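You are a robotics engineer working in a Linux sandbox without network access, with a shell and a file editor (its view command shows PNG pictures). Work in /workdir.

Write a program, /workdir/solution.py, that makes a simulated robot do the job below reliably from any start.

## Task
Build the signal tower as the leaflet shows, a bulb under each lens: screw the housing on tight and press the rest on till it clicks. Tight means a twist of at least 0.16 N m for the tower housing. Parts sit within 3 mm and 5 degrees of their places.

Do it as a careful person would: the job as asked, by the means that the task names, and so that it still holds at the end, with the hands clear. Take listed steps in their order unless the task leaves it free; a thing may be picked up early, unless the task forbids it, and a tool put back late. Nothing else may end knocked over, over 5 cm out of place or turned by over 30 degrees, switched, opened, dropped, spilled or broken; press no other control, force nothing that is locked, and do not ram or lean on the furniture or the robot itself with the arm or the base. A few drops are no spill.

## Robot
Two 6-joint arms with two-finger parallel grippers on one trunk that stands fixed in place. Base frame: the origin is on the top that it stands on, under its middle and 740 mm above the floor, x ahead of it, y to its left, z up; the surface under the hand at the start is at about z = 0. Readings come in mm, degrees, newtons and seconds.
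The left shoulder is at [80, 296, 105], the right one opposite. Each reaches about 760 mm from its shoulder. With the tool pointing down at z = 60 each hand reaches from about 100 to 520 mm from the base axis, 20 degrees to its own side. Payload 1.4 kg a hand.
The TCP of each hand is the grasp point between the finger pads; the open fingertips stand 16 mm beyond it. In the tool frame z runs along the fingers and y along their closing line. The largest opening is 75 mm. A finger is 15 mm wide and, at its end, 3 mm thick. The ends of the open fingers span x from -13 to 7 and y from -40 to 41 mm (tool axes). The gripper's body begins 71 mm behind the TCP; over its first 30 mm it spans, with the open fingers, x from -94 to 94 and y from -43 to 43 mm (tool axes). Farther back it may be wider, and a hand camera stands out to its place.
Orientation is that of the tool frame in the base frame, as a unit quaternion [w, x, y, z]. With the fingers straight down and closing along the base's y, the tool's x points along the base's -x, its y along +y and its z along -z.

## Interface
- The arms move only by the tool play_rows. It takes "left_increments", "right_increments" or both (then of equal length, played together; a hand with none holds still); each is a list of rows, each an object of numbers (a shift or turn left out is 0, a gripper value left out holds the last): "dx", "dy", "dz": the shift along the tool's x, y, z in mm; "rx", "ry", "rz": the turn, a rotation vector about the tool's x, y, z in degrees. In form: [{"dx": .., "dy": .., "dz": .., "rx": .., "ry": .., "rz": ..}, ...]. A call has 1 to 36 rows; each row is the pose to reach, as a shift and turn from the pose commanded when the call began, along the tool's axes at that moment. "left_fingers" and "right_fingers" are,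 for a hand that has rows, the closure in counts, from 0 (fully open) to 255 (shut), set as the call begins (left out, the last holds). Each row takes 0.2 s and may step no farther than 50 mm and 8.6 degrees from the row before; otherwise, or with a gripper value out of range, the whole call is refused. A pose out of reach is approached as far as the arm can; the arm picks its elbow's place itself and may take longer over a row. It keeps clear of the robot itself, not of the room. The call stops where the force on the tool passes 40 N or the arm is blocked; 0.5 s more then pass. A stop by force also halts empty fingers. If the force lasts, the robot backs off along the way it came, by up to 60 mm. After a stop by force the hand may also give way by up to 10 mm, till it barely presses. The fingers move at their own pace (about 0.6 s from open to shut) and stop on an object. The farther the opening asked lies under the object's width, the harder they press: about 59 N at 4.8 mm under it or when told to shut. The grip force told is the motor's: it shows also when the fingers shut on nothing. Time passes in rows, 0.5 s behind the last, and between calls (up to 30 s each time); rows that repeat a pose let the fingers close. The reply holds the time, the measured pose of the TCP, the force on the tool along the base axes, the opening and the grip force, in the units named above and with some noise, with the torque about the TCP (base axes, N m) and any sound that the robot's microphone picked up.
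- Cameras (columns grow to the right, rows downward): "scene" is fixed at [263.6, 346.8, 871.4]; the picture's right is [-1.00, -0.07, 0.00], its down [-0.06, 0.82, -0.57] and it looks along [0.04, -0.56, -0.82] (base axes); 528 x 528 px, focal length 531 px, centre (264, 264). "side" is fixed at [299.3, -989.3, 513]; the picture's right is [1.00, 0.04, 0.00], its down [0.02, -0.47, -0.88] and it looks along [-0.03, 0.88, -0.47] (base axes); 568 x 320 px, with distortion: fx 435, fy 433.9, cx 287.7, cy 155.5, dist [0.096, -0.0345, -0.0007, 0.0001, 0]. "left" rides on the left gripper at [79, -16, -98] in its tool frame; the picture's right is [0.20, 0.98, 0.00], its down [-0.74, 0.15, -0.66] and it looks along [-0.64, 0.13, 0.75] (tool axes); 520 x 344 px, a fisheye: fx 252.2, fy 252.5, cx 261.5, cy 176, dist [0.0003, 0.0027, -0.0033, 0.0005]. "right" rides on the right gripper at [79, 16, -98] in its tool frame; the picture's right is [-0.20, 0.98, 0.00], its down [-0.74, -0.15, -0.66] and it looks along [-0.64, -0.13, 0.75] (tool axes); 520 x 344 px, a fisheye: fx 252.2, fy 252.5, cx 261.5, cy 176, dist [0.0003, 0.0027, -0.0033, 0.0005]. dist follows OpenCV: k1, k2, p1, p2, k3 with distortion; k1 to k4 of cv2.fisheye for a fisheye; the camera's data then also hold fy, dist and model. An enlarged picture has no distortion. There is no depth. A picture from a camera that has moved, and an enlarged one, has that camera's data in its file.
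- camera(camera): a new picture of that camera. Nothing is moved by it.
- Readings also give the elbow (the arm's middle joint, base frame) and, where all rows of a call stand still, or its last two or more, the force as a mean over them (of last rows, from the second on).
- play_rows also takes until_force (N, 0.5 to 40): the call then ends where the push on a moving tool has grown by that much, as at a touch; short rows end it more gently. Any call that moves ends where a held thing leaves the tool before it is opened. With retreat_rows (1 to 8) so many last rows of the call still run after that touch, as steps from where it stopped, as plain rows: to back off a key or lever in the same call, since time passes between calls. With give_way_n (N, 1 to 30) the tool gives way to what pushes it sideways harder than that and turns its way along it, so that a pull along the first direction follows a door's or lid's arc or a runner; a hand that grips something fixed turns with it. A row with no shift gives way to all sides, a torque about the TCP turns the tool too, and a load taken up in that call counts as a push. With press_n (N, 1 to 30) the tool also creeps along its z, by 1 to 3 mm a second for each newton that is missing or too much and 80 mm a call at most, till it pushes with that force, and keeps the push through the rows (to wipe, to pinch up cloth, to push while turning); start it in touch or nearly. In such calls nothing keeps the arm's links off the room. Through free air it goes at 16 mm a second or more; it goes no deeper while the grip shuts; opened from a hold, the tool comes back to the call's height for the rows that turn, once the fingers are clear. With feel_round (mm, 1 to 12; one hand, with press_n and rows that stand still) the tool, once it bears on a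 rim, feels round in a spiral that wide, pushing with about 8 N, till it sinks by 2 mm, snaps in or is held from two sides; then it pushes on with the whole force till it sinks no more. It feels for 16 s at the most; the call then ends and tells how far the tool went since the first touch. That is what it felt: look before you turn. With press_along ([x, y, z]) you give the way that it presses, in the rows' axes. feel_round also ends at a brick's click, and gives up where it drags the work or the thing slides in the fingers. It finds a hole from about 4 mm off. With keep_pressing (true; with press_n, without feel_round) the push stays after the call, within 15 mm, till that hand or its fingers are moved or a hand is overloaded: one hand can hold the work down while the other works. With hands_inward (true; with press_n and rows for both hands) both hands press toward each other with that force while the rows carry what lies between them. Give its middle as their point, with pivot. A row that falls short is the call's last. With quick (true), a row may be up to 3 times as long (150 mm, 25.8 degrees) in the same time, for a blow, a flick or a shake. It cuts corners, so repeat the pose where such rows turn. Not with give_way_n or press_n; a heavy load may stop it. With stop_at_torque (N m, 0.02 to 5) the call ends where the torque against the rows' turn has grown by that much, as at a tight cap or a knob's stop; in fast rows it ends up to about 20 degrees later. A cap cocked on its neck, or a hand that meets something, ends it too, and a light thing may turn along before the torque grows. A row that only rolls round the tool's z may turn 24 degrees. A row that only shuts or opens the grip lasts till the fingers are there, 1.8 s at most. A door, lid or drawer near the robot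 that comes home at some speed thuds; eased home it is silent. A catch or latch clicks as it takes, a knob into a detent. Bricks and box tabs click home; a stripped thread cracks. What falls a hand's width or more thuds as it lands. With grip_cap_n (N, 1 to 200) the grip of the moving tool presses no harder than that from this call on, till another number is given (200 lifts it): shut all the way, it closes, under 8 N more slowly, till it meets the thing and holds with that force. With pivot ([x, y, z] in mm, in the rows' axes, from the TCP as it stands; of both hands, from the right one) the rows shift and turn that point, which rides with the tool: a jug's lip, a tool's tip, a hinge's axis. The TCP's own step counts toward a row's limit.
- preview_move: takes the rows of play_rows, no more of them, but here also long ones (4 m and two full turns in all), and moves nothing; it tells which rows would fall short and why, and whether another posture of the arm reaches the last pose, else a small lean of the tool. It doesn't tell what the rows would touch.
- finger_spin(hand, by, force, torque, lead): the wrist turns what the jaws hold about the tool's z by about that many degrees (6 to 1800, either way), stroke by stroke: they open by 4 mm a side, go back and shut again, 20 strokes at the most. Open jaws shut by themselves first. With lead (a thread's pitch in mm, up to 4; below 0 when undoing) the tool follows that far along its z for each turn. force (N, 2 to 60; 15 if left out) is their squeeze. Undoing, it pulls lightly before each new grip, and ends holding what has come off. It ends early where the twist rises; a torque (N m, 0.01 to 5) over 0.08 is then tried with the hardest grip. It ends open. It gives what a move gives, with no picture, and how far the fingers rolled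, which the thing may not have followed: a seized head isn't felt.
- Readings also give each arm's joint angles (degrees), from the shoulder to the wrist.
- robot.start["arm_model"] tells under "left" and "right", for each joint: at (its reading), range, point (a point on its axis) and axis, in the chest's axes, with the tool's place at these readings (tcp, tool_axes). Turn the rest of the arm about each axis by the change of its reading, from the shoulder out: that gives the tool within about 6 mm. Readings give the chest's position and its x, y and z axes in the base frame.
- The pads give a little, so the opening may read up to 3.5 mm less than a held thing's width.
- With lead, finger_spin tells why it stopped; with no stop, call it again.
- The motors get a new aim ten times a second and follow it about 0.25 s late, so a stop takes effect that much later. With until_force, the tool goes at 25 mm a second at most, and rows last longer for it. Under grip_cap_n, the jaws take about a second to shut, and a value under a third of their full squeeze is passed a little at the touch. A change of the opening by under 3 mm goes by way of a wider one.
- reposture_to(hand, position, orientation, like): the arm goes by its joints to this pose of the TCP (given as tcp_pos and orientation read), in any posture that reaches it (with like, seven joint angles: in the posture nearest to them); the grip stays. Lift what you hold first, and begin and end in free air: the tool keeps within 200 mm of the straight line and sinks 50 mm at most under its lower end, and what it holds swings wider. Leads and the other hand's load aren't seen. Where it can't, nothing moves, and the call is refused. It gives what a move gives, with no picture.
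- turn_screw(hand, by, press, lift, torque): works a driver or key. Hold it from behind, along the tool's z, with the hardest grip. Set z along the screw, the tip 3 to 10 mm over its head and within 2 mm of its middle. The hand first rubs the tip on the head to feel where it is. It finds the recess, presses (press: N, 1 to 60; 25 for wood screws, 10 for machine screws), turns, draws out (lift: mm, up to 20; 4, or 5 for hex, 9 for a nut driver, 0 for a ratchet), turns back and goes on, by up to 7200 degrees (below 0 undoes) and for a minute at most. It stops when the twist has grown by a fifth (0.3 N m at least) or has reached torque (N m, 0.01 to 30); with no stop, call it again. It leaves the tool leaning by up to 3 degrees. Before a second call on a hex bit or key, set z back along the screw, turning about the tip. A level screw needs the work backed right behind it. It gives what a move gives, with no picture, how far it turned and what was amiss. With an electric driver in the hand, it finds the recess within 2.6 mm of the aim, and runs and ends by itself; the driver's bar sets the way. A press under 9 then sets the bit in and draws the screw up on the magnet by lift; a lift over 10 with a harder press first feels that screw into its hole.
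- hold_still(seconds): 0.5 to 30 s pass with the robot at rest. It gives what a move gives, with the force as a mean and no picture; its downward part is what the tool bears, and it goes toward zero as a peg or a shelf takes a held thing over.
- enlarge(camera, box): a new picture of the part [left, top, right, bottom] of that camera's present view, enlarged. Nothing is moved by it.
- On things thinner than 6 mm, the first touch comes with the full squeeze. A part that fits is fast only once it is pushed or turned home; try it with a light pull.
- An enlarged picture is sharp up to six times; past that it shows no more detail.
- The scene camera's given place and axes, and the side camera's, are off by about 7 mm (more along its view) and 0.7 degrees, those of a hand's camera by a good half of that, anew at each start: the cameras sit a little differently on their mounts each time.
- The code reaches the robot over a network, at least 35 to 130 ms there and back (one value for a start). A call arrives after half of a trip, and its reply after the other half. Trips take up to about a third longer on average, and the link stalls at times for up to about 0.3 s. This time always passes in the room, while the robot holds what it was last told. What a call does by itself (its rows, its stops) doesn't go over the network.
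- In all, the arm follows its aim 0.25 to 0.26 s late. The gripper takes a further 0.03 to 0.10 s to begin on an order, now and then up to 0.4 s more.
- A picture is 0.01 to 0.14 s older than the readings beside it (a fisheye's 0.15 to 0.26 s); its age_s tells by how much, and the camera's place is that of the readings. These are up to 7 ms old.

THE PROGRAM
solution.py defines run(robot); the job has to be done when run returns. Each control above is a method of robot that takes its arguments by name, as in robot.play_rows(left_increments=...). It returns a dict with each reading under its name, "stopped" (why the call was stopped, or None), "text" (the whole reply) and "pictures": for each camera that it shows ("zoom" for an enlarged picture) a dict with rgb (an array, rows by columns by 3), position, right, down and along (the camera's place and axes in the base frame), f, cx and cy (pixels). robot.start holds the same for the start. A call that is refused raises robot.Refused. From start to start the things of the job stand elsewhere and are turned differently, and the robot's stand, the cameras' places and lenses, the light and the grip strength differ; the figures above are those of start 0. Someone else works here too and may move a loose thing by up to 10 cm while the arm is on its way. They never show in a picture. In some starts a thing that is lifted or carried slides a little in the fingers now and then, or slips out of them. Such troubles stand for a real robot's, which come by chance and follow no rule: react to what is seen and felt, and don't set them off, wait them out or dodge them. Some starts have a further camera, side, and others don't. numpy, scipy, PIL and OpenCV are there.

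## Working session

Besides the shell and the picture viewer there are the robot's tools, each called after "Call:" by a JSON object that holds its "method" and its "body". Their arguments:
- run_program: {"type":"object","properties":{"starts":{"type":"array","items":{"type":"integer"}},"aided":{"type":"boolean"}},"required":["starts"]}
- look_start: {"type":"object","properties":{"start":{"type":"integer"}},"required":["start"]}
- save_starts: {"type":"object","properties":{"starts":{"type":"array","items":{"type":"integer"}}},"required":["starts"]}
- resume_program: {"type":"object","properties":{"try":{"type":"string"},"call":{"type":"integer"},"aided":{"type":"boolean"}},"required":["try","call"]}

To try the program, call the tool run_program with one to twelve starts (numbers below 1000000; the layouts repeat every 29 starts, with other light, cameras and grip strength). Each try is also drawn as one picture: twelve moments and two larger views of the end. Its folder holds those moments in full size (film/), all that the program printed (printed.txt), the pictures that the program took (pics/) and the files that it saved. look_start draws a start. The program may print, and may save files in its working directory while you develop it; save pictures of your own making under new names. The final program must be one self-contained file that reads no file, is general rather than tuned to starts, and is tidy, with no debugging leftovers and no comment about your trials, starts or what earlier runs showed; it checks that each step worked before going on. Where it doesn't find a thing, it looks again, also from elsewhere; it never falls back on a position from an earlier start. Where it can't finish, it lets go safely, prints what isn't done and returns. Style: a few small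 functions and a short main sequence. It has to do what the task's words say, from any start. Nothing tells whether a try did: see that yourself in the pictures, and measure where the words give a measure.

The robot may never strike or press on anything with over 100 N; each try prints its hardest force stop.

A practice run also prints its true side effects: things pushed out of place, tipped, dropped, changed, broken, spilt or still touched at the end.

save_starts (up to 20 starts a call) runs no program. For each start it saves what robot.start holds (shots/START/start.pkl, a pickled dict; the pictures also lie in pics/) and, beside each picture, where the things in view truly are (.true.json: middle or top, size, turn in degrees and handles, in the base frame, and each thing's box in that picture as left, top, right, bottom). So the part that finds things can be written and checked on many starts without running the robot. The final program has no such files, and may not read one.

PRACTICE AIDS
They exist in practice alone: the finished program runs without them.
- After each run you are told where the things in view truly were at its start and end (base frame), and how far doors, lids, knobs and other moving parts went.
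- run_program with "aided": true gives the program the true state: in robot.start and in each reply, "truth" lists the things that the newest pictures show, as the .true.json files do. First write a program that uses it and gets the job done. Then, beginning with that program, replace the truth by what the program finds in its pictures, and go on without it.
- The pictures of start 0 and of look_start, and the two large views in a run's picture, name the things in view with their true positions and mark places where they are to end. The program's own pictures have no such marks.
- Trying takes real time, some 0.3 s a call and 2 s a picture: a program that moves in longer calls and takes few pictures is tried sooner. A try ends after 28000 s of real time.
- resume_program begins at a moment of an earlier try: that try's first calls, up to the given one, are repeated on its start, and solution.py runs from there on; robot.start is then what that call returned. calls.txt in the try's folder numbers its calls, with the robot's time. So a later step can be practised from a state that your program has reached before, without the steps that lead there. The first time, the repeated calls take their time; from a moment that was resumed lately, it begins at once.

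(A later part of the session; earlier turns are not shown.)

```bash
cd /workdir; cat src/d_arm.py src/e_cell.py
```

```text
# ---------------------------------------------------------------- moving an arm

FULL_OPENING = 75.
FINGER = np.array([[1, 2, 12, 4], [-1, 4, 1, 7], [-16, 3, -2, 4], [-3, 8, -18, 9], [-30, 4, -18, 8], [-5, 17, -42, 14],
                   [-40, 14, -44, 15], [-80, 14, -52, 15]])     # balls: x, y beyond the pad, z, radius
BODY = np.array([[-20, 20, -80, 28], [-20, -20, -80, 28], [-70, 20, -80, 28], [-70, -20, -80, 28], [-44, 0, -120, 36],
                 [40, 0, -112, 16], [-44, 0, -166, 42]])
STAND = [(-8, 0, 50, 55), (-10, 0, 40, 110), (-35, 0, 35, 260), (-90, 0, 50, 800)]      # posts: x, y, radius, height


class Arm:
    """One arm, moved in true poses: its calibration stands between them and its readings."""

    def __init__(self, cell, hand):
        self.cell, self.hand = cell, hand
        self.held = None        # the part in the fingers, placed in the tool's frame
        self.rest = self.posture(self.q()[0], 200, 150, 0.)

    @property
    def other(self):
        return next(arm for arm in self.cell.arms if arm is not self)

    @property
    def error(self):
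        return self.cell.errors[self.hand]

    def reading(self, name):
        return self.cell.reply[f"{self.hand}_{name}"]

    def read_pose(self):
        return np.array(self.reading("tcp_pos")), Rotation.from_quat(np.roll(self.reading("orientation"), -1)).as_matrix()

    def q(self):
        tcp, R = self.read_pose()
        q = joints(tcp - SHOULDER[self.hand], R)
        return q + joint_error(self.error, q)

    def pose(self, q=None):
        points, R = chain(self.q() if q is None else q)
        return points[-1] + arm_origin(self.hand, self.error), R

    def solve(self, tcp, R):
        return joints(tcp - arm_origin(self.hand, self.error), R)

    def leeway(self, q):
        """Degrees to the nearest joint limit."""
        both = np.stack([q, q - joint_error(self.error, q)])
        return np.degrees(np.minimum(both - LIMITS[0], LIMITS[1] - both).min(axis=(0, -1)))

    def load(self):
        return self.held.moved(*self.pose())

    def hold(self, part):
        tcp, R = self.pose()
        self.held = part.moved(-R.T @ tcp, R.T)

    def grips(self, part):
        return abs(self.reading("opening") - 2 * part.radius + 1) < 4

    def tilt(self):
        """The tool's tilt at which the held part is upright."""
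        return np.arctan2(-self.held.axis[0], -self.held.axis[2])

    def balls(self, q, opening, loaded=False):
        """Fingers, hand and links as balls: their middles and radii."""
        (shoulder, elbow, wrist, centre, tcp), R = chain(q)
        finger = FINGER + [0, opening / 2, 0, 0]
        local = [finger, finger * [1, -1, 1, 1], [[*(MOUNT[self.hand][0] + [6, 0, -7]), 20]], BODY]
        if loaded:
            local.insert(0, self.held.balls())
        local = np.vstack(local)
        motor = centre + 55 * unit(np.cross(centre - wrist, np.cross(UP, shoulder)))
        links = [motor, wrist, elbow] + [a + t * (b - a) for a, b in ((wrist, elbow), (elbow, shoulder))
                                         for t in (.16, .32, .48, .64, .8)]
        middles = np.concatenate([tcp[..., None, :] + local[:, :3] @ np.swapaxes(R, -1, -2), np.stack(links, -2)], -2)
        return middles + arm_origin(self.hand, self.error), np.r_[local[:, 3], 38, 44, 52, [36] * 10]

    def clearance(self, q, opening, posts, planning=False):
        """The least distance to anything else in each posture; a plan takes the other arm to be at rest."""
        middles, radii = self.balls(q, opening, self.held and not planning)
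        posts = np.array([*posts, *STAND, (*SHOULDER[self.hand][:2], 46, 140)])
        beside = np.linalg.norm(middles[..., None, :2] - posts[:, :2], axis=-1) - posts[:, 2]
        above = middles[..., None, 2] - posts[:, 3]
        gaps = np.where((beside > 0) & (above > 0), np.hypot(beside, above), np.maximum(beside, above))
        gaps[..., -5:, -1] = np.inf
        gap = np.minimum(gaps.min(-1), middles[..., 2] + np.where(radii < 10, 15, 0))
        if self.cell.leaflet is not None:
            normals, offsets = leaflet_faces(self.cell.leaflet)
            gap = np.minimum(gap, (middles @ normals.T - offsets).max(-1) - 8)
            gap = np.minimum(gap, self.cell.wall[1] - middles @ self.cell.wall[0])
        other = self.other
        others, sizes = other.balls(other.rest if planning else other.q(), FULL_OPENING)
        others, sizes = np.vstack([others[sizes > 14], SHOULDER[other.hand] - [0, 0, 35]]), np.r_[sizes[sizes > 14], 65]
        squares = dot(middles, middles)[..., None] - 2 * middles @ others.T + dot(others, others)
        gap = np.minimum(gap, (np.sqrt(np.abs(squares)) - sizes).min(-1) - 15)
        return (gap - radii).min(-1)

    def posture(self, pan, radius, height, tilt, turn=0.):
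        """Joints for a TCP given about the arm's first axis (angles in radians)."""
        pan, radius, height = np.broadcast_arrays(pan, radius, height)
        tcp = radius[..., None] * heading(pan) + (height - SHOULDER[self.hand][2])[..., None] * UP
        return joints(tcp, tool_axes(pan + turn, tilt))

    def route(self, goal):
        """Postures that lead to the goal well clear of everything."""
        start, opening, posts = self.q(), self.reading("opening"), self.cell.posts()
        nodes = [start, goal]
        for q in (start, goal):
            tcp, R = self.pose(q)
            nodes += [self.solve(tcp + rise * UP, R) for rise in (35, 80)]
            nodes += [self.posture(q[0], *rest) for rest in ((190, 120, .2), (190, 240, .5), (300, 150, .4),
                                                             (330, 290, .6), (470, 170, .6), (400, 400, 1.1))]
        nodes = np.array([q for i, q in enumerate(nodes) if i < 2 or self.leeway(q) > 0])
        costs = np.zeros((len(nodes), len(nodes)))
        least = min(5, self.clearance(nodes[:2], opening, posts).min() - 2)
        for i, j in zip(*np.triu_indices(len(nodes), 1)):
            length = np.linalg.norm((nodes[i] - nodes[j]) * [400, 400, 300, 200, 150, 80])
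            gaps = self.clearance(np.linspace(nodes[i], nodes[j], int(length / 20) + 3), opening, posts)
            if gaps.min() > least:
                costs[i, j] = 20 + length * (1 + np.mean(np.maximum(45 - gaps, 0) ** 2) / 30)
        before = shortest_path(costs, directed=False, indices=1, return_predecessors=True)[1]
        if before[0] < 0:
            raise NoWay(f"the {self.hand} arm has no clear way")
        path = [0]
        while path[-1] != 1:
            path.append(before[path[-1]])
        return nodes[path]

    def rows(self, postures):
        """The rows that lead through these true postures."""
        here, axes = self.read_pose()
        points, R = chain(postures - joint_error(self.error, postures))
        shifts = (points[-1] + SHOULDER[self.hand] - here) @ axes
        turns = Rotation.from_matrix(axes.T @ R).as_rotvec(degrees=True)
        return [dict(zip(("dx", "dy", "dz", "rx", "ry", "rz"), row)) for row in np.c_[shifts, turns].tolist()]

    def play(self, rows, opening=None, **options):
        options[f"{self.hand}_increments"] = rows
        if opening is not None:
            options[f"{self.hand}_fingers"] = int(round(255 * (1 - opening / FULL_OPENING)))
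        return self.cell.act("play_rows", **options)

    def follow(self, postures, step=35, **options):
        """Pass through the postures in rows of at most this step; a stop on the way is trouble."""
        fine = np.vstack([np.linspace(a, b, 200) for a, b in zip(postures, postures[1:])])
        tcp, R = self.pose(fine)
        turns = np.degrees(Rotation.from_matrix(R[1:] @ np.swapaxes(R[:-1], 1, 2)).magnitude())
        way = np.r_[0, np.cumsum(np.maximum(np.linalg.norm(np.diff(tcp, axis=0), axis=1) / step, turns / 6) + 1e-9)]
        marks = np.linspace(0, way[-1], int(way[-1]) + 2)[1:]
        marks = np.stack([np.interp(marks, way, column) for column in fine.T], 1)
        for piece in np.array_split(marks, len(marks) // 34 + 1):
            stopped = self.play(self.rows(np.vstack([piece, piece[-1], piece[-1]])), **options)
            if stopped:
                raise Trouble(f"the {self.hand} arm was stopped: {stopped}")

    def travel(self, goal, **options):
        if np.abs(goal - self.q()).max() > .02 or options:
            self.follow(self.route(goal), **options)

    def shift(self, tcp, R, step=20, **options):
        """Go straight to a pose nearby."""
        here, axes = self.pose()
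        turn = Rotation.from_matrix(R @ axes.T).as_rotvec()
        share = np.linspace(0, 1, 6)[:, None]
        self.follow(self.solve(here + share * (tcp - here), rotation(share * turn) @ axes), step, **options)

    def move(self, tcp, R, within=2., step=20):
        """Shift, and take up what the joints' friction leaves over."""
        for _ in range(3):
            here, axes = self.pose()
            if np.linalg.norm(tcp - here) > within or np.linalg.norm(R - axes) > .03:
                self.shift(tcp, R, step)

    def rise(self, height):
        tcp, R = self.pose()
        self.shift(tcp + height * UP, R)

    def press(self, force, rows=8, **options):
        """Creep straight down till the tool pushes with this force."""
        return self.play([{}] * rows, press_n=force, press_along=(-UP @ self.pose()[1]).tolist(), **options)

# ---------------------------------------------------------------- the work place

class Cell:
    """What is known of the work place: parts, leaflet, and the calibration of arms and cameras."""

    def __init__(self, robot):
        self.robot, self.reply = robot, robot.start
        self.whole = {name: View(name, picture) for name, picture in robot.start["pictures"].items()}
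        self.spreads = {name: ARM_SPREAD if name in MOUNT else FIXED_SPREAD for name in self.whole}
        self.errors = {name: 0 * spread for name, spread in self.spreads.items()}
        self.arms = [Arm(self, hand) for hand in SHOULDER]
        self.tcp_seen = {}
        self.sightings = {name: [] for name in self.whole}
        self.loose, self.tower = [], []
        self.leaflet = self.wall = self.cluttered = None
        self.rack, self.heard = [], ""
        self.first_balls = [arm.balls(arm.q(), FULL_OPENING) for arm in self.arms]

    def act(self, control, **options):
        """Make a move, note what is heard, and tell why it stopped."""
        try:
            self.reply = getattr(self.robot, control)(**options)
        except self.robot.Refused as refusal:
            raise Trouble(f"a move was refused: {refusal}") from refusal
        self.heard += "".join(line for line in self.reply["text"].splitlines() if line.startswith("heard"))
        return self.reply["stopped"]

    def posts(self, without=None, tower=None):
        """What stands on the table, as upright posts: x, y, radius, height."""
        posts = [(*part.middle[:2], part.radius, part.foot[2] + part.height) for part in self.loose if part is not without]
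        for part in self.tower if tower is None else tower:
            posts += [(*part.foot[:2], r, part.foot[2] + z) for r, z in part.outline[1::2]]
        return posts + [(x, y, 12, 10) for x, y, _ in self.rack]

    def map_ground(self, views):
        """Tell the bare grey table from the blue rack and from what lies beyond the table's edge."""
        places = (grid(660, 15) + [380, 0, 5]).reshape(-1, 3)
        count, hue = 1e-6, 0
        for view in views:
            pixels = view.correct(self.errors[view.name]).project(places)
            colours = view.colours(pixels)
            seen = view.inside(pixels) & (colours.max(1) > np.log(65))
            count, hue = count + seen, hue + seen[:, None] * (colours - colours.mean(1, keepdims=True))
        hue = hue / count[:, None]
        hue -= np.median(hue[count > 2], 0)
        self.cluttered = places[(count < 1) | (np.linalg.norm(hue, axis=1) > .15)]
        blue = places[hue @ HUES["blue"] > .45]
        self.rack = [place for place in blue if all(np.linalg.norm(place - p.foot) > 38 for p in self.loose)]

    def missing(self):
        return Counter(["base", *ORDER]) - Counter(part.kind for part in self.loose + self.tower)

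    def place_leaflet(self, views):
        """Enter the leaflet, and the wall that stands some way behind it."""
        score, pose = find_leaflet([view.correct(self.errors[view.name]) for view in views])
        print("leaflet", score, pose)
        if score > 4.5:
            back = np.cross(UP, heading(pose[2]))
            reached = [(middles @ back + radii).max() for middles, radii in self.first_balls]
            self.leaflet, self.wall = pose, (back, max(back[:2] @ pose[:2] + 260, *reached) + 10)

    def look(self, name, point=None, span=None):
        """A new picture, enlarged to the span (mm) round the point if one is given."""
        if point is None:
            self.whole[name] = View(name, self.robot.camera(camera=name)["pictures"][name])
            return self.whole[name].correct(self.errors[name])
        whole = self.aimed(name)
        half = np.clip(span * whole.scale(point), whole.size[0] / 12, whole.size.min() / 2)
        middle = np.clip(whole.project(point), half, whole.size - half)
        reply = self.robot.enlarge(camera=name, box=[*map(float, middle - half), *map(float, middle + half)])
        return View(name, reply["pictures"]["zoom"]).correct(self.errors[name])

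    def aimed(self, name):
        """The camera's whole view as it stands now; its picture may be old."""
        view = copy(self.whole[name])
        for arm in self.arms:
            if arm.hand == name:
                tcp, R = arm.read_pose()
                view.told = tcp + R @ MOUNT[name][0], R @ MOUNT[name][1]
        return view.correct(self.errors[name])

    def hidden(self, point, eye):
        """Whether the robot or the leaflet stands between the eye and the point."""
        ray = np.linspace(point, eye, 80)
        if self.leaflet is not None:
            normals, offsets = leaflet_faces(self.leaflet)
            if np.any((ray @ normals.T - offsets).max(-1) < -5):
                return True
        for arm in self.arms:
            middles, radii = arm.balls(arm.q(), FULL_OPENING)
            inside = np.linalg.norm(ray[:, None] - middles, axis=-1) < radii * .7
            if np.any(inside & ~inside[-1]):
                return True
        return min(np.hypot(*(point[:2] - at[:2])) for at in (STAND[0], *SHOULDER.values())) < 55

    def detect(self, view, middle=(350, 0, 0), span=850):
        """The upright parts that the view shows on the table, within the span of the middle."""
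        places = (grid(span, span / 40) + middle).reshape(-1, 3)
        places = places[view.inside(view.project(places + 15 * UP)) & (np.abs(places[:, 0] - 380) < 500)]
        places = places[view.focal[0] > .4 * np.linalg.norm(places - view.eye, axis=1)]
        if not len(places):
            return []
        area = (places.min(0) + places.max(0)) / 2, np.ptp(places, axis=0).max() / 2 + 50
        found = []
        for part in sorted((p for shape in SHAPES for p in candidates(view, shape, *area)), key=lambda p: -p.score):
            part.kind = kind_of(view, part)
            crowded = any(np.hypot(*(part.foot - p.foot)[:2]) < part.radius + p.radius - 8 for p in found)
            if part.kind and not crowded and not self.hidden(part.foot + part.height * UP, view.eye):
                found.append(part)
        return found

    def note(self, view, seen, spot, height=0.):
        """Keep a sighting of a fitted part that stands at this height over the spot."""
        distance, scale = np.linalg.norm(seen.middle - view.eye), view.scale(seen.middle)
        blur = (.3 + .5 / scale) / (2 * seen.radius)
        spread = np.r_[[np.hypot(.6 / scale, .4 + distance / 500)] * 2, np.hypot(blur * distance, .8)]
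        weights = frame_about(unit(seen.middle - view.eye) @ view.axes, np.array([1., 0, 0])) / spread
        self.sightings[view.name].append((*view.told, (seen.middle - view.eye) @ view.axes, weights, seen.axis @ view.axes,
                                          1 / (.015 + 2 * blur), height + seen.height / 2, spot))

    def calibrate(self):
        """Find the errors of arms and cameras, and the parts' places, that best explain all sightings."""
        spots = list({id(s[-1]): s[-1] for sightings in self.sightings.values() for s in sightings}.values())
        tables = {name: [*map(np.array, list(zip(*sightings))[:-1]), [spots.index(s[-1]) for s in sightings]]
                  for name, sightings in self.sightings.items() if sightings}
        cuts = np.cumsum([len(spread) for spread in self.spreads.values()])

        def unpack(x):
            *pieces, places = np.split(x, cuts)
            errors = {name: piece * spread for piece, (name, spread) in zip(pieces, self.spreads.items())}
            return errors, np.c_[places.reshape(-1, 2), np.zeros(len(spots))]

        def misses(x):
            errors, places = unpack(x)
            out = [x[:cuts[-1]]]
            for hand, tcp in self.tcp_seen.items():
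                expected = (-MOUNT[hand][0] @ MOUNT[hand][1] - errors[hand][:3]) @ rotation(errors[hand][3:6])
                out.append((expected - tcp) / [.3, .3, .8])
            for name, (place, axes, local, weights, axis, firmness, height, index) in tables.items():
                eye, axes = true_camera(name, errors[name], place, axes)
                offsets = (places[index] + height[:, None] * UP - eye)[:, None] @ axes - local[:, None]
                miss = np.c_[(offsets @ weights)[:, 0], np.cross(axes[:, 2], axis) * firmness[:, None]]
                out.append((miss / (1 + dot(miss, miss)[:, None] / 25) ** .35).ravel())
            return np.concatenate(out)

        first = [self.errors[name] / spread for name, spread in self.spreads.items()] + [spot.foot[:2] for spot in spots]
        self.errors, places = unpack(least_squares(misses, np.concatenate(first), ftol=1e-4, max_nfev=25).x)
        for spot, place in zip(spots, places):
            spot.foot = place
        for part in self.tower[1:]:
            part.foot[:2] = self.tower[0].foot[:2]

    def learn(self, view, found):
        """Enter the found parts in the map, and calibrate by those that it already holds."""
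        new = []
        practised = len({id(s[-1]) for s in self.sightings[view.name]}) > 2
        for part in found:
            seen = fit(view, [part], lean=3)[0][0]
            if not self.match(view, seen, part, 28 if practised else 0 if part.kind == "bulb" else 90):
                new.append((part, (seen.middle - view.eye) @ view.axes, seen.axis @ view.axes))
        self.calibrate()
        view.correct(self.errors[view.name])
        for part, middle, axis in new:
            ray, axis = view.axes @ middle, view.axes @ axis
            seen = Part(part.kind, view.eye + ray - axis * part.height / 2, axis)
            part.foot = (view.eye + ray * (part.height / 2 - view.eye[2]) / ray[2]) * [1, 1, 0]
            if not self.match(view, seen, part, 22) and part.score > .68:
                self.loose.append(part)
                self.note(view, seen, part)

    def match(self, view, seen, part, gate):
        """Count the sighting for the nearest known part of its kind, if that lies within the gate."""
        known = [(np.linalg.norm(p.foot - part.foot), p) for p in self.loose + self.tower[:1] if p.kind == part.kind]
        distance, spot = min(known, key=lambda k: k[0], default=(np.inf, None))
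        if distance < gate:
            spot.score = max(spot.score, part.score)
            self.note(view, seen, spot)
        return distance < gate

    def first_sight(self, view):
        """Before it is calibrated a wrist may sag by some degrees: take the sag that shows the parts best."""
        def trial(sag):
            return self.detect(view.correct(self.errors[view.name] + np.radians(sag) * np.eye(len(ARM_SPREAD))[9]))
        sag, found = max(((sag, trial(sag)) for sag in (0, -3, 3, -6, 6)), key=lambda t: sum(p.score ** 4 for p in t[1]))
        view.correct(self.errors[view.name] + np.radians(sag) * np.eye(len(ARM_SPREAD))[9])
        return found

    def study(self, view, *area):
        unpractised = view.name in MOUNT and len(self.sightings[view.name]) < 2
        self.learn(view, self.first_sight(view) if unpractised else self.detect(view, *area))
```

```bash
cd /workdir; cat src/f_task.py src/g_plan.py
```

```text
# ---------------------------------------------------------------- looking round

def lookouts(arm, radius, height, tilt):
    """Go in turn to the postures of a sweep round the arm's first axis that are free."""
    inward = -np.sign(SHOULDER[arm.hand][1])
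    for pan in np.radians([40, 80, 0, -40, -75]) * inward:
        q = arm.posture(pan, radius, height, tilt)
        if arm.leeway(q) > 0 and arm.clearance(q, FULL_OPENING, arm.cell.posts()) > 15:
            with suppress(NoWay):
                arm.travel(q)
                yield


def comb(cell, name):
    """Go through a camera's view in enlarged pieces while a part is missing."""
    whole = cell.aimed(name)
    places = (grid(800, 50) + [350, 0, 10]).reshape(-1, 3)
    reach = np.min([np.linalg.norm(places - shoulder, axis=1) for shoulder in SHOULDER.values()], 0)
    places = places[whole.inside(whole.project(places)) & (places[:, 0] > -10) & (reach < 820)]
    places = places[np.linalg.norm(places - whole.eye, axis=1) < 4 * whole.focal[0]]
    places = np.array([place for place in places if not cell.hidden(place, whole.eye)])
    while len(places) > 3 and cell.missing():
        neighbours = (np.linalg.norm(places[:, None] - places, axis=-1) < 150).sum(1)
        best = np.argmax(neighbours * np.exp(-np.linalg.norm(places - [350, 0, 0], axis=1) / 500))
        view = cell.look(name, places[best], 170)
        cell.study(view)
        covered = np.all(np.abs(view.project(places) / view.size - .5) < .43, 1)
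        places = places[~covered & (np.arange(len(places)) != best)]


def search(cell):
    """Look for the missing parts: with the fixed cameras, then with the hands from near and far."""
    for name in cell.whole:
        if name not in MOUNT and cell.missing():
            comb(cell, name)
    for lookout in ((200, 150, 0.), (400, 200, .45)):
        for arm in sorted(cell.arms, key=lambda arm: -len(cell.sightings[arm.hand])):
            if cell.missing():
                arm.other.travel(arm.other.rest)
                for _ in lookouts(arm, *lookout):
                    cell.study(cell.look(arm.hand))
                    comb(cell, arm.hand)
                    if not cell.missing():
                        break


def choose_rest(arm):
    """Let the arm rest as far outward as the room allows."""
    for pan in np.radians([50, 25]) * np.sign(SHOULDER[arm.hand][1]):
        q = arm.posture(pan, 200, 150, 0.)
        if arm.cell.leaflet is not None and arm.clearance(np.linspace(arm.rest, q, 8), FULL_OPENING, []).min() > 20:
            arm.rest = q
            return


def survey(cell):
    """Draw the arms back, calibrate them, and map the leaflet and the parts."""
    firsts = dict(cell.whole)
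    for arm in cell.arms:
        arm.travel(arm.rest)
    views = [cell.look(name) for name in sorted(cell.whole, key=lambda name: name in MOUNT)]
    cell.tcp_seen = {hand: find_tcp([firsts[hand], cell.whole[hand]]) for hand in MOUNT}
    for view in views:
        cell.study(view)
    cell.place_leaflet(views)
    for arm in cell.arms:
        for _ in islice(lookouts(arm, 200, 150, 0.), 2):
            views.append(cell.look(arm.hand))
            cell.study(views[-1])
        choose_rest(arm)
        arm.travel(arm.rest)
    cell.place_leaflet(views + [firsts[hand] for hand in MOUNT])
    search(cell)
    if "base" in cell.missing():
        raise Trouble("the base was not found")
    cell.tower = [max((part for part in cell.loose if part.kind == "base"), key=lambda part: part.score)]
    cell.loose = [part for part in cell.loose if part.kind != "base"]
    cell.map_ground(views)

# ---------------------------------------------------------------- choosing grips

TIP = np.array([0., 0., 12.])       # the point between the fingertips that a part's axis runs through
GRIP_HEIGHT = {"cap": 7.5, "buzzer": 13}
SOCKET_DEPTH = 6.3
TILTS = np.radians([22, 28, 15, 35, 8, 0, 42, 48])
AZIMUTHS = np.radians(np.arange(0, 360, 10))


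def gape(part):
    return min(2 * part.radius + 22, FULL_OPENING)


def grip_point(part):
    return part.foot + GRIP_HEIGHT.get(part.kind, 18) * UP


def seat(tower, kind):
    """A part of this kind in its place on top of the tower."""
    top = [part for part in tower if part.kind != "bulb"][-1]
    return Part(kind, top.foot + top.axis * (top.height - SOCKET_DEPTH if kind == "bulb" else top.outline[2, 1]), top.axis)


def headroom(part):
    """How far the hand rises to get its fingertips well over the part."""
    return part.height - (grip_point(part) - part.foot)[2] + 22


def approaches(arm, part, tilt, posts):
    """For each azimuth: the merit of coming down on the part from there, and the tool's axes."""
    R = tool_axes(AZIMUTHS, tilt)
    q = arm.solve(grip_point(part) - R @ TIP + np.linspace(0, headroom(part), 3)[:, None, None] * UP, R)
    leeway = arm.leeway(q).min(0)
    merits, free = np.full(len(R), -np.inf), leeway > 0
    if free.any():
        gaps = arm.clearance(q[:, free], gape(part), posts, planning=True).min(0)
        costs = 40 / np.maximum(gaps, .01) + 15 / leeway[free] + 2 * q[0, free, 5] ** 2 + 8 * (tilt - TILTS[0]) ** 2
        merits[free] = np.where(gaps > 2.5, -costs, -np.inf)
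    return merits, R


def stance(arm, part, tilt, posts):
    """The best way for the hand to come down on a part: its merit and the tool's axes."""
    merits, R = approaches(arm, part, tilt, posts)
    return merits.max(), R[merits.argmax()]


def grips(cell, part, posts, tilts=TILTS):
    """The ways to take a part: merit, arm and tilt."""
    ways = [(stance(arm, part, tilt, posts)[0], arm, tilt) for arm in cell.arms for tilt in tilts]
    return [way for way in ways if way[0] > -np.inf]


def best_grip(ways, target, posts):
    """Of these ways to hold a part, the best to bring it to the target with, or None."""
    ways = [(merit + stance(arm, target, tilt, posts)[0], arm, tilt) for merit, arm, tilt in ways]
    return max((way for way in ways if way[0] > -np.inf), key=lambda way: way[0], default=None)


def grip_for_tower(cell, part, tower, without=None):
    """The best way to put a part straight on this tower, or None."""
    ways = grips(cell, part, cell.posts(without or part, tower), TILTS[TILTS < np.radians(40)])
    return best_grip(ways, seat(tower, part.kind), cell.posts(without or part, []))


def free_spots(cell, part):
    """Places of bare table with room round them, the nearest and roomiest first."""
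    spots = (grid(480, 30) + [330, 0, 0]).reshape(-1, 3)
    spots = spots[cKDTree(cell.cluttered).query(spots)[0] > part.radius + 20]
    spots = spots[np.linalg.norm(spots - cell.tower[0].foot, axis=1) > 135]
    posts = np.array([*cell.posts(part), *STAND[:2], *[(*at[:2], 90, 0) for at in SHOULDER.values()]])
    room = (np.linalg.norm(spots[:, None, :2] - posts[:, :2], axis=-1) - posts[:, 2]).min(1) - part.radius
    order = np.argsort(np.linalg.norm(spots - part.foot, axis=1) - 4 * np.minimum(room, 60))
    return spots[order[room[order] > 22]]


def landing(cell, part, ways, tower):
    """Arm and tilt out of these ways, and a spot on the table from which the part can go on this tower."""
    plans = []
    for spot in free_spots(cell, part) if ways else []:
        target = Part(part.kind, spot)
        way = best_grip(ways, target, cell.posts(part))
        onward = way and grip_for_tower(cell, target, tower, part)
        if onward:
            plans.append((way[0] + onward[0] - len(plans) / 4, *way[1:], target))
        if len(plans) == 8:
            break
    if not plans:
        raise NoWay(f"the {part.kind} at {part.foot[:2].round()} cannot be brought within reach of the tower")
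    return max(plans, key=lambda plan: plan[0])[1:]


def widest_stroke(cell):
    """The arm and the tool's axes for the widest free clockwise turn of the housing, up to half a turn."""
    strokes = []
    for arm in cell.arms:
        for tilt in sorted(TILTS):
            merits, R = (np.concatenate([a, a])[::-1] for a in approaches(arm, cell.tower[1], tilt, cell.posts(tower=[])))
            for count in range(4, 20):
                worst = np.lib.stride_tricks.sliding_window_view(merits, count).min(1)
                strokes.append((worst.max() + 1.5 * count - 20 * tilt, arm, R[worst.argmax():][:count]))
    merit, arm, R = max(strokes, key=lambda stroke: stroke[0])
    if merit == -np.inf:
        raise NoWay("there is no room to turn the housing")
    return arm, R


def in_turn(cell, kind):
    """The loose parts of a kind; those near the tower go first, before it grows in their way."""
    parts = sorted((part for part in cell.loose if part.kind == kind), key=lambda part: -part.score)
    wanted = ORDER[len(cell.tower) - 1:].count(kind)
    return sorted(parts[:wanted], key=lambda part: np.linalg.norm(part.foot - cell.tower[0].foot))
```

```bash
cd /workdir; cat src/h_steps.py; cat dev/devrun.py dev/logwrap.py dev/lib.py dev/rec.py
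```

```text
# ---------------------------------------------------------------- handling the parts

def sight(cell, arm, part, span, others=()):
    """The hand camera's view, and the part as it shows within the span of where it should be."""
    view = cell.look(arm.hand, part.middle, 60)
    shift = slide(view, [part], grid(span, span / 10).reshape(-1, 3), others)[0]
    (seen,), score = fit(view, [part.moved(shift)], 20, 3, others)
    print("  sight", part.kind, seen.foot - part.foot, round(score, 2))
    if score < .42:
        raise Trouble(f"the {part.kind} is not where it was")
    return view, seen


def hover(cell, arm, part, R):
    arm.other.travel(arm.other.rest)
    arm.travel(arm.solve(grip_point(part) - R @ TIP + headroom(part) * UP, R), opening=gape(part))


def descend(arm, part, R):
    """Bring the open fingers down on either side of the part."""
    arm.move(grip_point(part) - R @ TIP + headroom(part) * UP, R, 3)
    arm.move(grip_point(part) - R @ TIP, R, 1.5, 10)


def fetch(cell, arm, part, tilt):
    """Take a part from the table."""
    R = stance(arm, part, tilt, cell.posts(part))[1]
    hover(cell, arm, part, R)
    cell.loose.remove(part)
    cell.note(*sight(cell, arm, part, 15), part)
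    cell.calibrate()
    descend(arm, part, R)
    part = part.moved(.7 * (sight(cell, arm, part, 8)[1].middle - part.middle))
    arm.move(grip_point(part) - R @ TIP, R)
    arm.play([{}] * 3, opening=0)
    arm.hold(part)
    cell.heard = ""
    check_grip(arm)
    arm.rise(headroom(part))
    inspect_load(arm, cell.look(arm.hand, arm.load().middle, 55))


def check_grip(arm):
    if not arm.grips(arm.held):
        raise Trouble(f"the {arm.held.kind} is not in the fingers")


def inspect_load(arm, view, others=()):
    """Measure how the held part sits: it may have slid along the fingers or turned between them."""
    check_grip(arm)
    tcp, R = arm.pose()
    trials = []
    for angle in np.radians(np.arange(-24, 25, 6)):
        part = arm.load().moved(0, rotation(angle * R[:, 1]), tcp + R @ TIP)
        shift, score = slide(view, [part], grid(10, 1).reshape(-1, 3) @ R[:, [0, 2, 1]].T, others)
        trials.append((score - .15 * abs(angle), part.moved(shift)))
    (part,), score = fit(view, [max(trials, key=lambda trial: trial[0])[1]], 4, 5, others)
    arm.hold(part)
    print("  held", arm.held.foot, arm.held.axis, round(score, 2), arm.reading("opening"))


def let_go(arm):
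    """Open the fingers and lift them clear of the part."""
    part, arm.held = arm.held, None
    arm.play([{}] * 3, opening=gape(part))
    arm.rise(headroom(part))


def upright_at(arm, foot):
    """The tool's pose that brings the held part upright to this place."""
    (tcp, R), part = arm.pose(), arm.load()
    turn = rotation(np.cross(part.axis, UP))
    return foot + turn @ (tcp - part.foot), turn @ R


def carry(arm, target, height, posts):
    """Bring the held part this high above its target."""
    merit, R = stance(arm, target, arm.tilt(), posts)
    if merit == -np.inf:
        raise NoWay(f"the {arm.hand} hand cannot bring the {target.kind} there")
    R = rotation(np.cross(R @ arm.held.axis, UP)) @ R
    arm.travel(arm.solve(target.foot + height * UP - R @ arm.held.foot, R))


def set_down(cell, arm, target):
    """Stand the held part on the table."""
    carry(arm, target, 25, cell.posts())
    inspect_load(arm, cell.look(arm.hand, arm.load().middle, 55))
    arm.shift(*upright_at(arm, target.foot + 6 * UP))
    arm.press(3)
    cell.loose.append(Part(target.kind, arm.load().foot * [1, 1, 0], UP, 1.))
    let_go(arm)


def ferry(cell, part, tower):
    """Move a part to a spot from which it can go on this tower."""
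    arm, tilt, target = landing(cell, part, grips(cell, part, cell.posts(part)), tower)
    print("ferry", part.kind, part.foot, target.foot, arm.hand, round(np.degrees(tilt)))
    fetch(cell, arm, part, tilt)
    set_down(cell, arm, target)


def take(cell, kind):
    """Get a part of this kind into a hand that can put it on the tower."""
    for _ in range(3):
        if kind in cell.missing():
            search(cell)
        parts = in_turn(cell, kind)
        if not parts:
            raise NoWay(f"no {kind} was found")
        for part in parts:
            if way := grip_for_tower(cell, part, cell.tower):
                print("take", kind, part.foot, way[1].hand, round(np.degrees(way[2])), round(way[0], 1))
                fetch(cell, way[1], part, way[2])
                return way[1]
        ferry(cell, parts[0], cell.tower)
    raise NoWay(f"no hand can bring the {kind} to the tower")


# ---------------------------------------------------------------- building the tower

def see_seat(cell, arm, span=3, learn=False):
    """Measure the held part and the top of the tower in one picture; gives the held part's seat as seen."""
    top = cell.tower[-2:]
    view = cell.look(arm.hand, (arm.load().middle + top[-1].middle) / 2, 65)
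    inspect_load(arm, view, top)
    shift = slide(view, top, grid(span, span / 6).reshape(-1, 3), [arm.load()])[0]
    seen, score = fit(view, [part.moved(shift) for part in top], 3, 1, [arm.load()])
    print("  tower", seen[-1].foot - top[-1].foot, seen[-1].axis, round(score, 2))
    if score < .35:
        raise Trouble("the top of the tower does not show")
    if learn:
        widest = max((-1, 0), key=lambda i: top[i].radius)
        cell.note(view, seen[widest], cell.tower[0], top[widest].foot[2])
    return seat(seen, arm.held.kind)


def align(cell, arm, gap):
    """Steer the held part by sight until it hangs upright over its seat, this far above it."""
    for _ in range(4):
        goal = see_seat(cell, arm).foot + gap * UP
        miss = goal - arm.load().foot
        print("  miss", miss, round(angle_between(arm.load().axis, UP), 1))
        if np.hypot(*miss[:2]) < 1.2 and abs(miss[2]) < 3 and angle_between(arm.load().axis, UP) < 2.5:
            return
        arm.shift(*upright_at(arm, goal), 8)


def bring_to_tower(cell, arm):
    """Bring the held part to just above where it begins to engage."""
    target = seat(cell.tower, arm.held.kind)
    top = cell.tower[-1].foot[2] + cell.tower[-1].height - target.foot[2]
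    carry(arm, target, top + 15, cell.posts(tower=[]))
    target = see_seat(cell, arm, 9, learn=True)
    if np.hypot(*(target.foot - arm.load().foot)[:2]) > 3:
        arm.shift(*upright_at(arm, target.foot + (top + 12) * UP))
    gap = 16 if target.kind == "housing" else 11
    arm.shift(*upright_at(arm, target.foot + gap * UP), 10)
    cell.calibrate()
    align(cell, arm, gap)


def press_home(cell, arm):
    """Press the held part down till it clicks, or the housing till it rests on its thread; tells whether it did."""
    for options in ({"force": 8, "rows": 12}, {"force": 15, "feel_round": 4}):
        arm.press(**options)
        miss = arm.load().foot - seat(cell.tower, arm.held.kind).foot
        print("  pressed", cell.heard, arm.reading("force"), miss)
        miss = -see_seat(cell, arm).foot + arm.load().foot
        print("  snapped" if "snap" in cell.heard else "  stuck", arm.held.kind, miss, len(cell.robot.log) - 1)
        if "snap" in cell.heard or arm.held.kind == "housing" and miss[2] < 8:
            return True
    return False


def add(cell, kind):
    """Put the next part on the tower."""
    arm = take(cell, kind)
    for _ in range(3):
        bring_to_tower(cell, arm)
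        if press_home(cell, arm):
            cell.tower.append(seat(cell.tower, kind))
            return let_go(arm)
        arm.rise(20)
    raise Trouble(f"the {kind} did not go home")


def turn_housing(arm, stroke):
    """One stroke there and back; tells whether the twist rose to tight, and after how many degrees."""
    arm.play([{}] * 3, opening=0)
    check_grip(arm)
    before, tight = arm.pose()[1], False
    try:
        arm.follow(np.vstack([arm.q(), stroke[1:]]), stop_at_torque=.25, press_n=3)
    except Trouble as stop:
        tight = "torque grew" in str(stop)
    turn = angle_between(before[:, 1], arm.pose()[1][:, 1])
    print("  stroke", round(turn), tight, arm.reading("ft_torque"), arm.reading("force"), arm.load().foot)
    arm.play([{}] * 3, opening=2 * arm.held.radius + 14)
    arm.follow(np.vstack([arm.q(), stroke[min(int(turn / 10), len(stroke) - 1)::-1]]))
    return tight, turn


def tighten(cell):
    """Screw the housing down till it stops by its twist, and does so again at once."""
    base, housing = cell.tower
    arm, R = widest_stroke(cell)
    print("tighten", arm.hand, len(R), angle_between(R[0, :, 2], -UP))
    hover(cell, arm, housing, R[0])
    cell.note(*sight(cell, arm, base, 9, [housing.moved(4 * UP)]), base)
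    cell.calibrate()
    descend(arm, housing.moved(2 * UP), R[0])
    arm.hold(housing)
    stroke, stops = arm.solve(grip_point(housing) + 2 * UP - R @ TIP, R), 0
    for _ in range(150 // (len(R) - 1) + 3):
        tight, turn = turn_housing(arm, stroke)
        stops = tight * (1 + stops * (turn < 20))
        if stops == 2:
            break
    let_go(arm)
    gap = sight(cell, arm, housing, 3)[1].foot[2] - sight(cell, arm, base, 3, [housing])[1].foot[2] - housing.foot[2]
    print("  gap", gap)
    if stops < 2:
        raise Trouble("the housing did not get tight")


def clear_site(cell):
    """Move aside the parts that the growing tower would block."""
    tower, waiting = cell.tower[:1], {kind: in_turn(cell, kind) for kind in ORDER}
    for kind in ORDER:
        part = waiting[kind].pop(0) if waiting[kind] else None
        if part and len(tower) > 1 and np.linalg.norm(part.foot - tower[0].foot) < 180:
            if all(way[0] < -12 for way in grips(cell, part, cell.posts(part, tower))):
                ferry(cell, part, tower)
        tower = tower + [seat(tower, kind)]


def recover(cell):
    """After trouble: rise clear, and stand a part that is still held on the table."""
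    for arm in cell.arms:
        if arm.held and not (arm.grips(arm.held) and arm.held.kind in cell.missing()):
            arm.held = None
        if np.abs(arm.q() - arm.rest).max() > .1:
            if not arm.held:
                arm.play([{}] * 3, opening=FULL_OPENING)
            arm.rise(30)
        if arm.held:
            set_down(cell, arm, landing(cell, arm.load(), [(0, arm, arm.tilt())], cell.tower)[2])


def persist(cell, step, *arguments):
    """Do a step, and try it again after trouble."""
    for attempt in range(6):
        try:
            if attempt:
                recover(cell)
            return step(cell, *arguments)
        except Trouble as trouble:
            print(f"trouble: {trouble}")
    raise Trouble("it failed again and again")


def run(robot):
    cell = Cell(robot)
    try:
        survey(cell)
        persist(cell, clear_site)
        for kind in ORDER:
            persist(cell, add, kind)
            if kind == "housing":
                persist(cell, tighten)
        print("The tower is built.")
    except Trouble as trouble:
        print(f"Not done: {', '.join(ORDER[max(len(cell.tower) - 1, 0):])} ({trouble}).")
        with suppress(Trouble):
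            recover(cell)
    for arm in cell.arms:
        with suppress(Trouble):
            arm.travel(arm.rest)
import sys,glob,os,pickle,time,traceback,copyreg
os.environ['OMP_NUM_THREADS']='1'
sys.path.insert(0,'/workdir/dev')
for f in sorted(glob.glob('/workdir/src/*.py')): exec(compile(open(f).read(),f,'exec'))
np.set_printoptions(precision=2,suppress=True,linewidth=170)
cv2.setNumThreads(1)
from logwrap import Log
SKIP=('left_','right_','chest','t:','left joints allow','right joints allow')
def extra(r): return [l for l in r['text'].split('\n') if l.strip() and not l.startswith(SKIP)]
def checkpoint(cell,label,base=0):
    r=cell.robot; cell.robot=None
    for v in cell.whole.values(): v.blurred={}
    pickle.dump(cell,open(f'cell_{label}.pkl','wb')); cell.robot=r
    print('checkpoint',label,'call',base+len(r.log)-1)
def restore(robot,path):
    cell=pickle.load(open('/workdir/runs/'+path,'rb')); cell.robot=robot
    if 'left_tcp_pos' in robot.start: cell.reply=robot.start
    for p in cell.loose+cell.tower+[a.held for a in cell.arms if a.held]: p.__init__(p.kind,p.foot,p.axis,p.score)
    return cell
def show(cell,name='map'):
    print(name,' '.join(f"{p.kind[:4]}({p.foot[0]:.0f},{p.foot[1]:.0f}|{p.score:.2f})" for p in cell.tower+cell.loose))
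_n=[0]
def overlay(view,parts,others=(),name=None,sc=1):
    im=cv2.resize(view.rgb[...,::-1],None,fx=sc,fy=sc,interpolation=cv2.INTER_CUBIC)
    _,uv,_=visible_edges(view,parts,others)
    for u in (uv+.5)*sc-.5:
        if np.abs(u).max()<5e3: cv2.circle(im,(int(u[0]*16),int(u[1]*16)),16,(255,0,255),-1,cv2.LINE_AA,4)
    if name: cv2.imwrite(name,im)
    return im
_fit=fit
def fit(view,parts,*a,**k):
    r=_fit(view,parts,*a,**k)
    if a and DRAW:
        _n[0]+=1; overlay(view,r[0],a[2] if len(a)>2 else k.get('others',()),f'fit_{_n[0]:03}.jpg')
    return r
DRAW=True
_run=run; _add=add; _survey=survey
T0=time.time()
def survey(cell):
    _survey(cell); show(cell); print('survey time',round(time.time()-T0),'rack',len(cell.rack)); checkpoint(cell,'00')
def add(cell,kind):
    print('==',kind,'t',round(time.time()-T0),'call',len(cell.robot.log)-1)
    _add(cell,kind); checkpoint(cell,f'{len(cell.tower)-1:02}')
_tighten=tighten
def tighten(cell):
    _tighten(cell); checkpoint(cell,'01t')
def run(robot):
    robot=Log(robot); out=sys.stdout; sys.stdout=f=open('out.txt','w',buffering=1)
    try: _run(robot)
    finally:
        sys.stdout=out; f.close(); robot.save()
        L=open('out.txt').read().splitlines()
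        print('\n'.join([l for l in L if l.startswith(('trouble','Not done','The tower'))][-6:]),f'[{time.time()-T0:.0f}s cpu {time.process_time():.0f}]')
import pickle
class Log:
    def __init__(s,robot):
        s.robot=robot; s.start=robot.start; s.Refused=robot.Refused; s.log=[]; s.f=open('log.pks','wb'); s.add(('start',{},robot.start))
    def add(s,x): s.log.append(None); pickle.dump(x,s.f); s.f.flush()
    def __getattr__(s,n):
        def f(**k):
            try: r=getattr(s.robot,n)(**k)
            except s.robot.Refused as e:
                s.add((n,k,str(e))); raise
            s.add((n,k,r)); return r
        return f
    def save(s): s.f.close()
def load(path):
    L=[]
    with open(path,'rb') as f:
        try:
            while True: L.append(pickle.load(f))
        except EOFError: return L
import glob,sys,pickle,json,time
sys.path.insert(0,'/workdir')
from mont import mont
for f in sorted(glob.glob('/workdir/src/*.py')): exec(compile(open(f).read(),f,'exec'))
np.set_printoptions(precision=2,suppress=True,linewidth=170)
def truth(s):
    d={}
    for f in glob.glob(f'/workdir/shots/{s%29}/pics/*.true.json'):
        for t in json.load(open(f))['things']: d[(t['name'],tuple(t['centre']))]=t
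    return list(d.values())
def start(s): return pickle.load(open(f'/workdir/shots/{s}/start.pkl','rb'))
def true_leaflet(s):
    t=[t for t in truth(s) if t['name']=='leaflet'][0]; a=np.radians(t['yaw'])
    return np.r_[(np.array(t['centre'])-96.5*np.cross(UP,heading(a)))[:2],a]
from logwrap import load
import types
_m=types.ModuleType('devrun'); _m.__dict__.update(globals()); sys.modules['devrun']=_m
def cellof(run,label): return pickle.load(open(f'/workdir/runs/{run}/cell_{label}.pkl','rb'))
def logof(run): return load(f'/workdir/runs/{run}/log.pks')
def viewof(L,i,cell=None):
    n,k,r=L[i]; nm=k['camera']; v=View(nm,r['pictures'].get('zoom') or r['pictures'][nm])
    return v.correct(cell.errors[nm]) if cell else v
def overlay(view,parts,others=(),name=None,sc=1):
    im=cv2.resize(view.rgb[...,::-1],None,fx=sc,fy=sc,interpolation=cv2.INTER_CUBIC)
    _,uv,_=visible_edges(view,parts,others)
    for u in (uv+.5)*sc-.5:
        if np.abs(u).max()<5e3: cv2.circle(im,(int(u[0]*16),int(u[1]*16)),16,(255,0,255),-1,cv2.LINE_AA,4)
    if name: cv2.imwrite(name,im)
    return im
def recs(pattern='*'):
    return [r for f in sorted(glob.glob(f'/workdir/dev/rec_{pattern}.pkl')) for r in pickle.load(open(f,'rb'))]
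def rview(r): return View(r['hand'],r['picture']).correct(r['error'])
def rtruth(r,p):
    nm={'housing':'tower housing','bulb':'led bulb','cap':'tower cap','buzzer':'buzzer'}.get(p.kind,'lens')
    T=[t for t in r['truth'] or [] if t['name']==nm]
    return min(T,key=lambda t:np.linalg.norm(t['centre']-p.middle),default=None)
def crop(v,p,half=30,size=260,gain=True):
    c=v.project(p.middle); h=half*v.scale(p.middle); s=size/(2*h)
    im=cv2.warpAffine(v.rgb[...,::-1],np.array([[s,0,size/2-s*c[0]],[0,s,size/2-s*c[1]]]),(size,size),flags=cv2.INTER_CUBIC)
    return np.clip((im/np.percentile(im,98))**.7*255,0,255).astype(np.uint8) if gain else im
"""Replay a logged run offline with the code of that run, and dump the inputs of the fitting steps."""
import sys,glob,pickle,io,contextlib,os
os.environ['OMP_NUM_THREADS']='1'
src,RUN=sys.argv[1:3]; limit=int(sys.argv[3]) if len(sys.argv)>3 else 9999
for f in sorted(glob.glob(src+'/*.py')): exec(compile(open(f).read(),f,'exec'))
cv2.setNumThreads(1)
from logwrap import load
L=load(f'/workdir/runs/{RUN}/log.pks')
class End(BaseException): pass
class Rep:
    class Refused(Exception): pass
    def __init__(s): s.start=L[0][2]; s.log=[None]
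    def __getattr__(s,n):
        def f(**k):
            i=len(s.log)
            if i>=min(len(L),limit) or L[i][0]!=n: print('end at',i,file=sys.stderr); raise End
            s.log.append(None)
            if isinstance(L[i][2],str): raise s.Refused(L[i][2])
            return L[i][2]
        return f
robot=Rep(); R_=[]
def P(p): return (p.kind,p.foot.copy(),np.array(p.axis))
_il=inspect_load
def inspect_load(arm,view,others=()):
    i=len(robot.log)-1; before=P(arm.held)
    _il(arm,view,others)
    R_.append(dict(what='held',run=RUN,i=i,hand=arm.hand,pose=arm.pose(),before=before,after=P(arm.held),others=[P(p) for p in others],tower=[P(p) for p in arm.cell.tower],
        picture=L[i][2]['pictures']['zoom'],truth=L[i][2].get('truth'),error=arm.error.copy(),heard=arm.cell.heard,prev=(L[i-1][0],{k:v for k,v in L[i-1][1].items() if 'incr' not in k}),opening=arm.reading('opening')))
_s=sight
def sight(cell,arm,part,span,others=()):
    i=len(robot.log)
    R_.append(dict(what='sight',run=RUN,i=i,hand=arm.hand,pose=arm.pose(),before=P(part),others=[P(p) for p in others],picture=L[i][2]['pictures']['zoom'],truth=L[i][2].get('truth'),error=arm.error.copy(),span=span,opening=arm.reading('opening')))
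    return _s(cell,arm,part,span,others)
with contextlib.redirect_stdout(io.StringIO()), contextlib.suppress(End): globals()['run_']=None; exec('pass')
name=RUN
exec(compile(open(sorted(glob.glob(src+'/*.py'))[-1]).read().split('def run(robot)')[1].join(['def main_(robot)','']),'x','exec'))
with contextlib.redirect_stdout(io.StringIO()), contextlib.suppress(End): main_(robot)
for r in R_: r['run']=name
pickle.dump(R_,open(f'/workdir/dev/rec_{name}.pkl','wb')); print(name,len(R_),len(robot.log),len(L))
```

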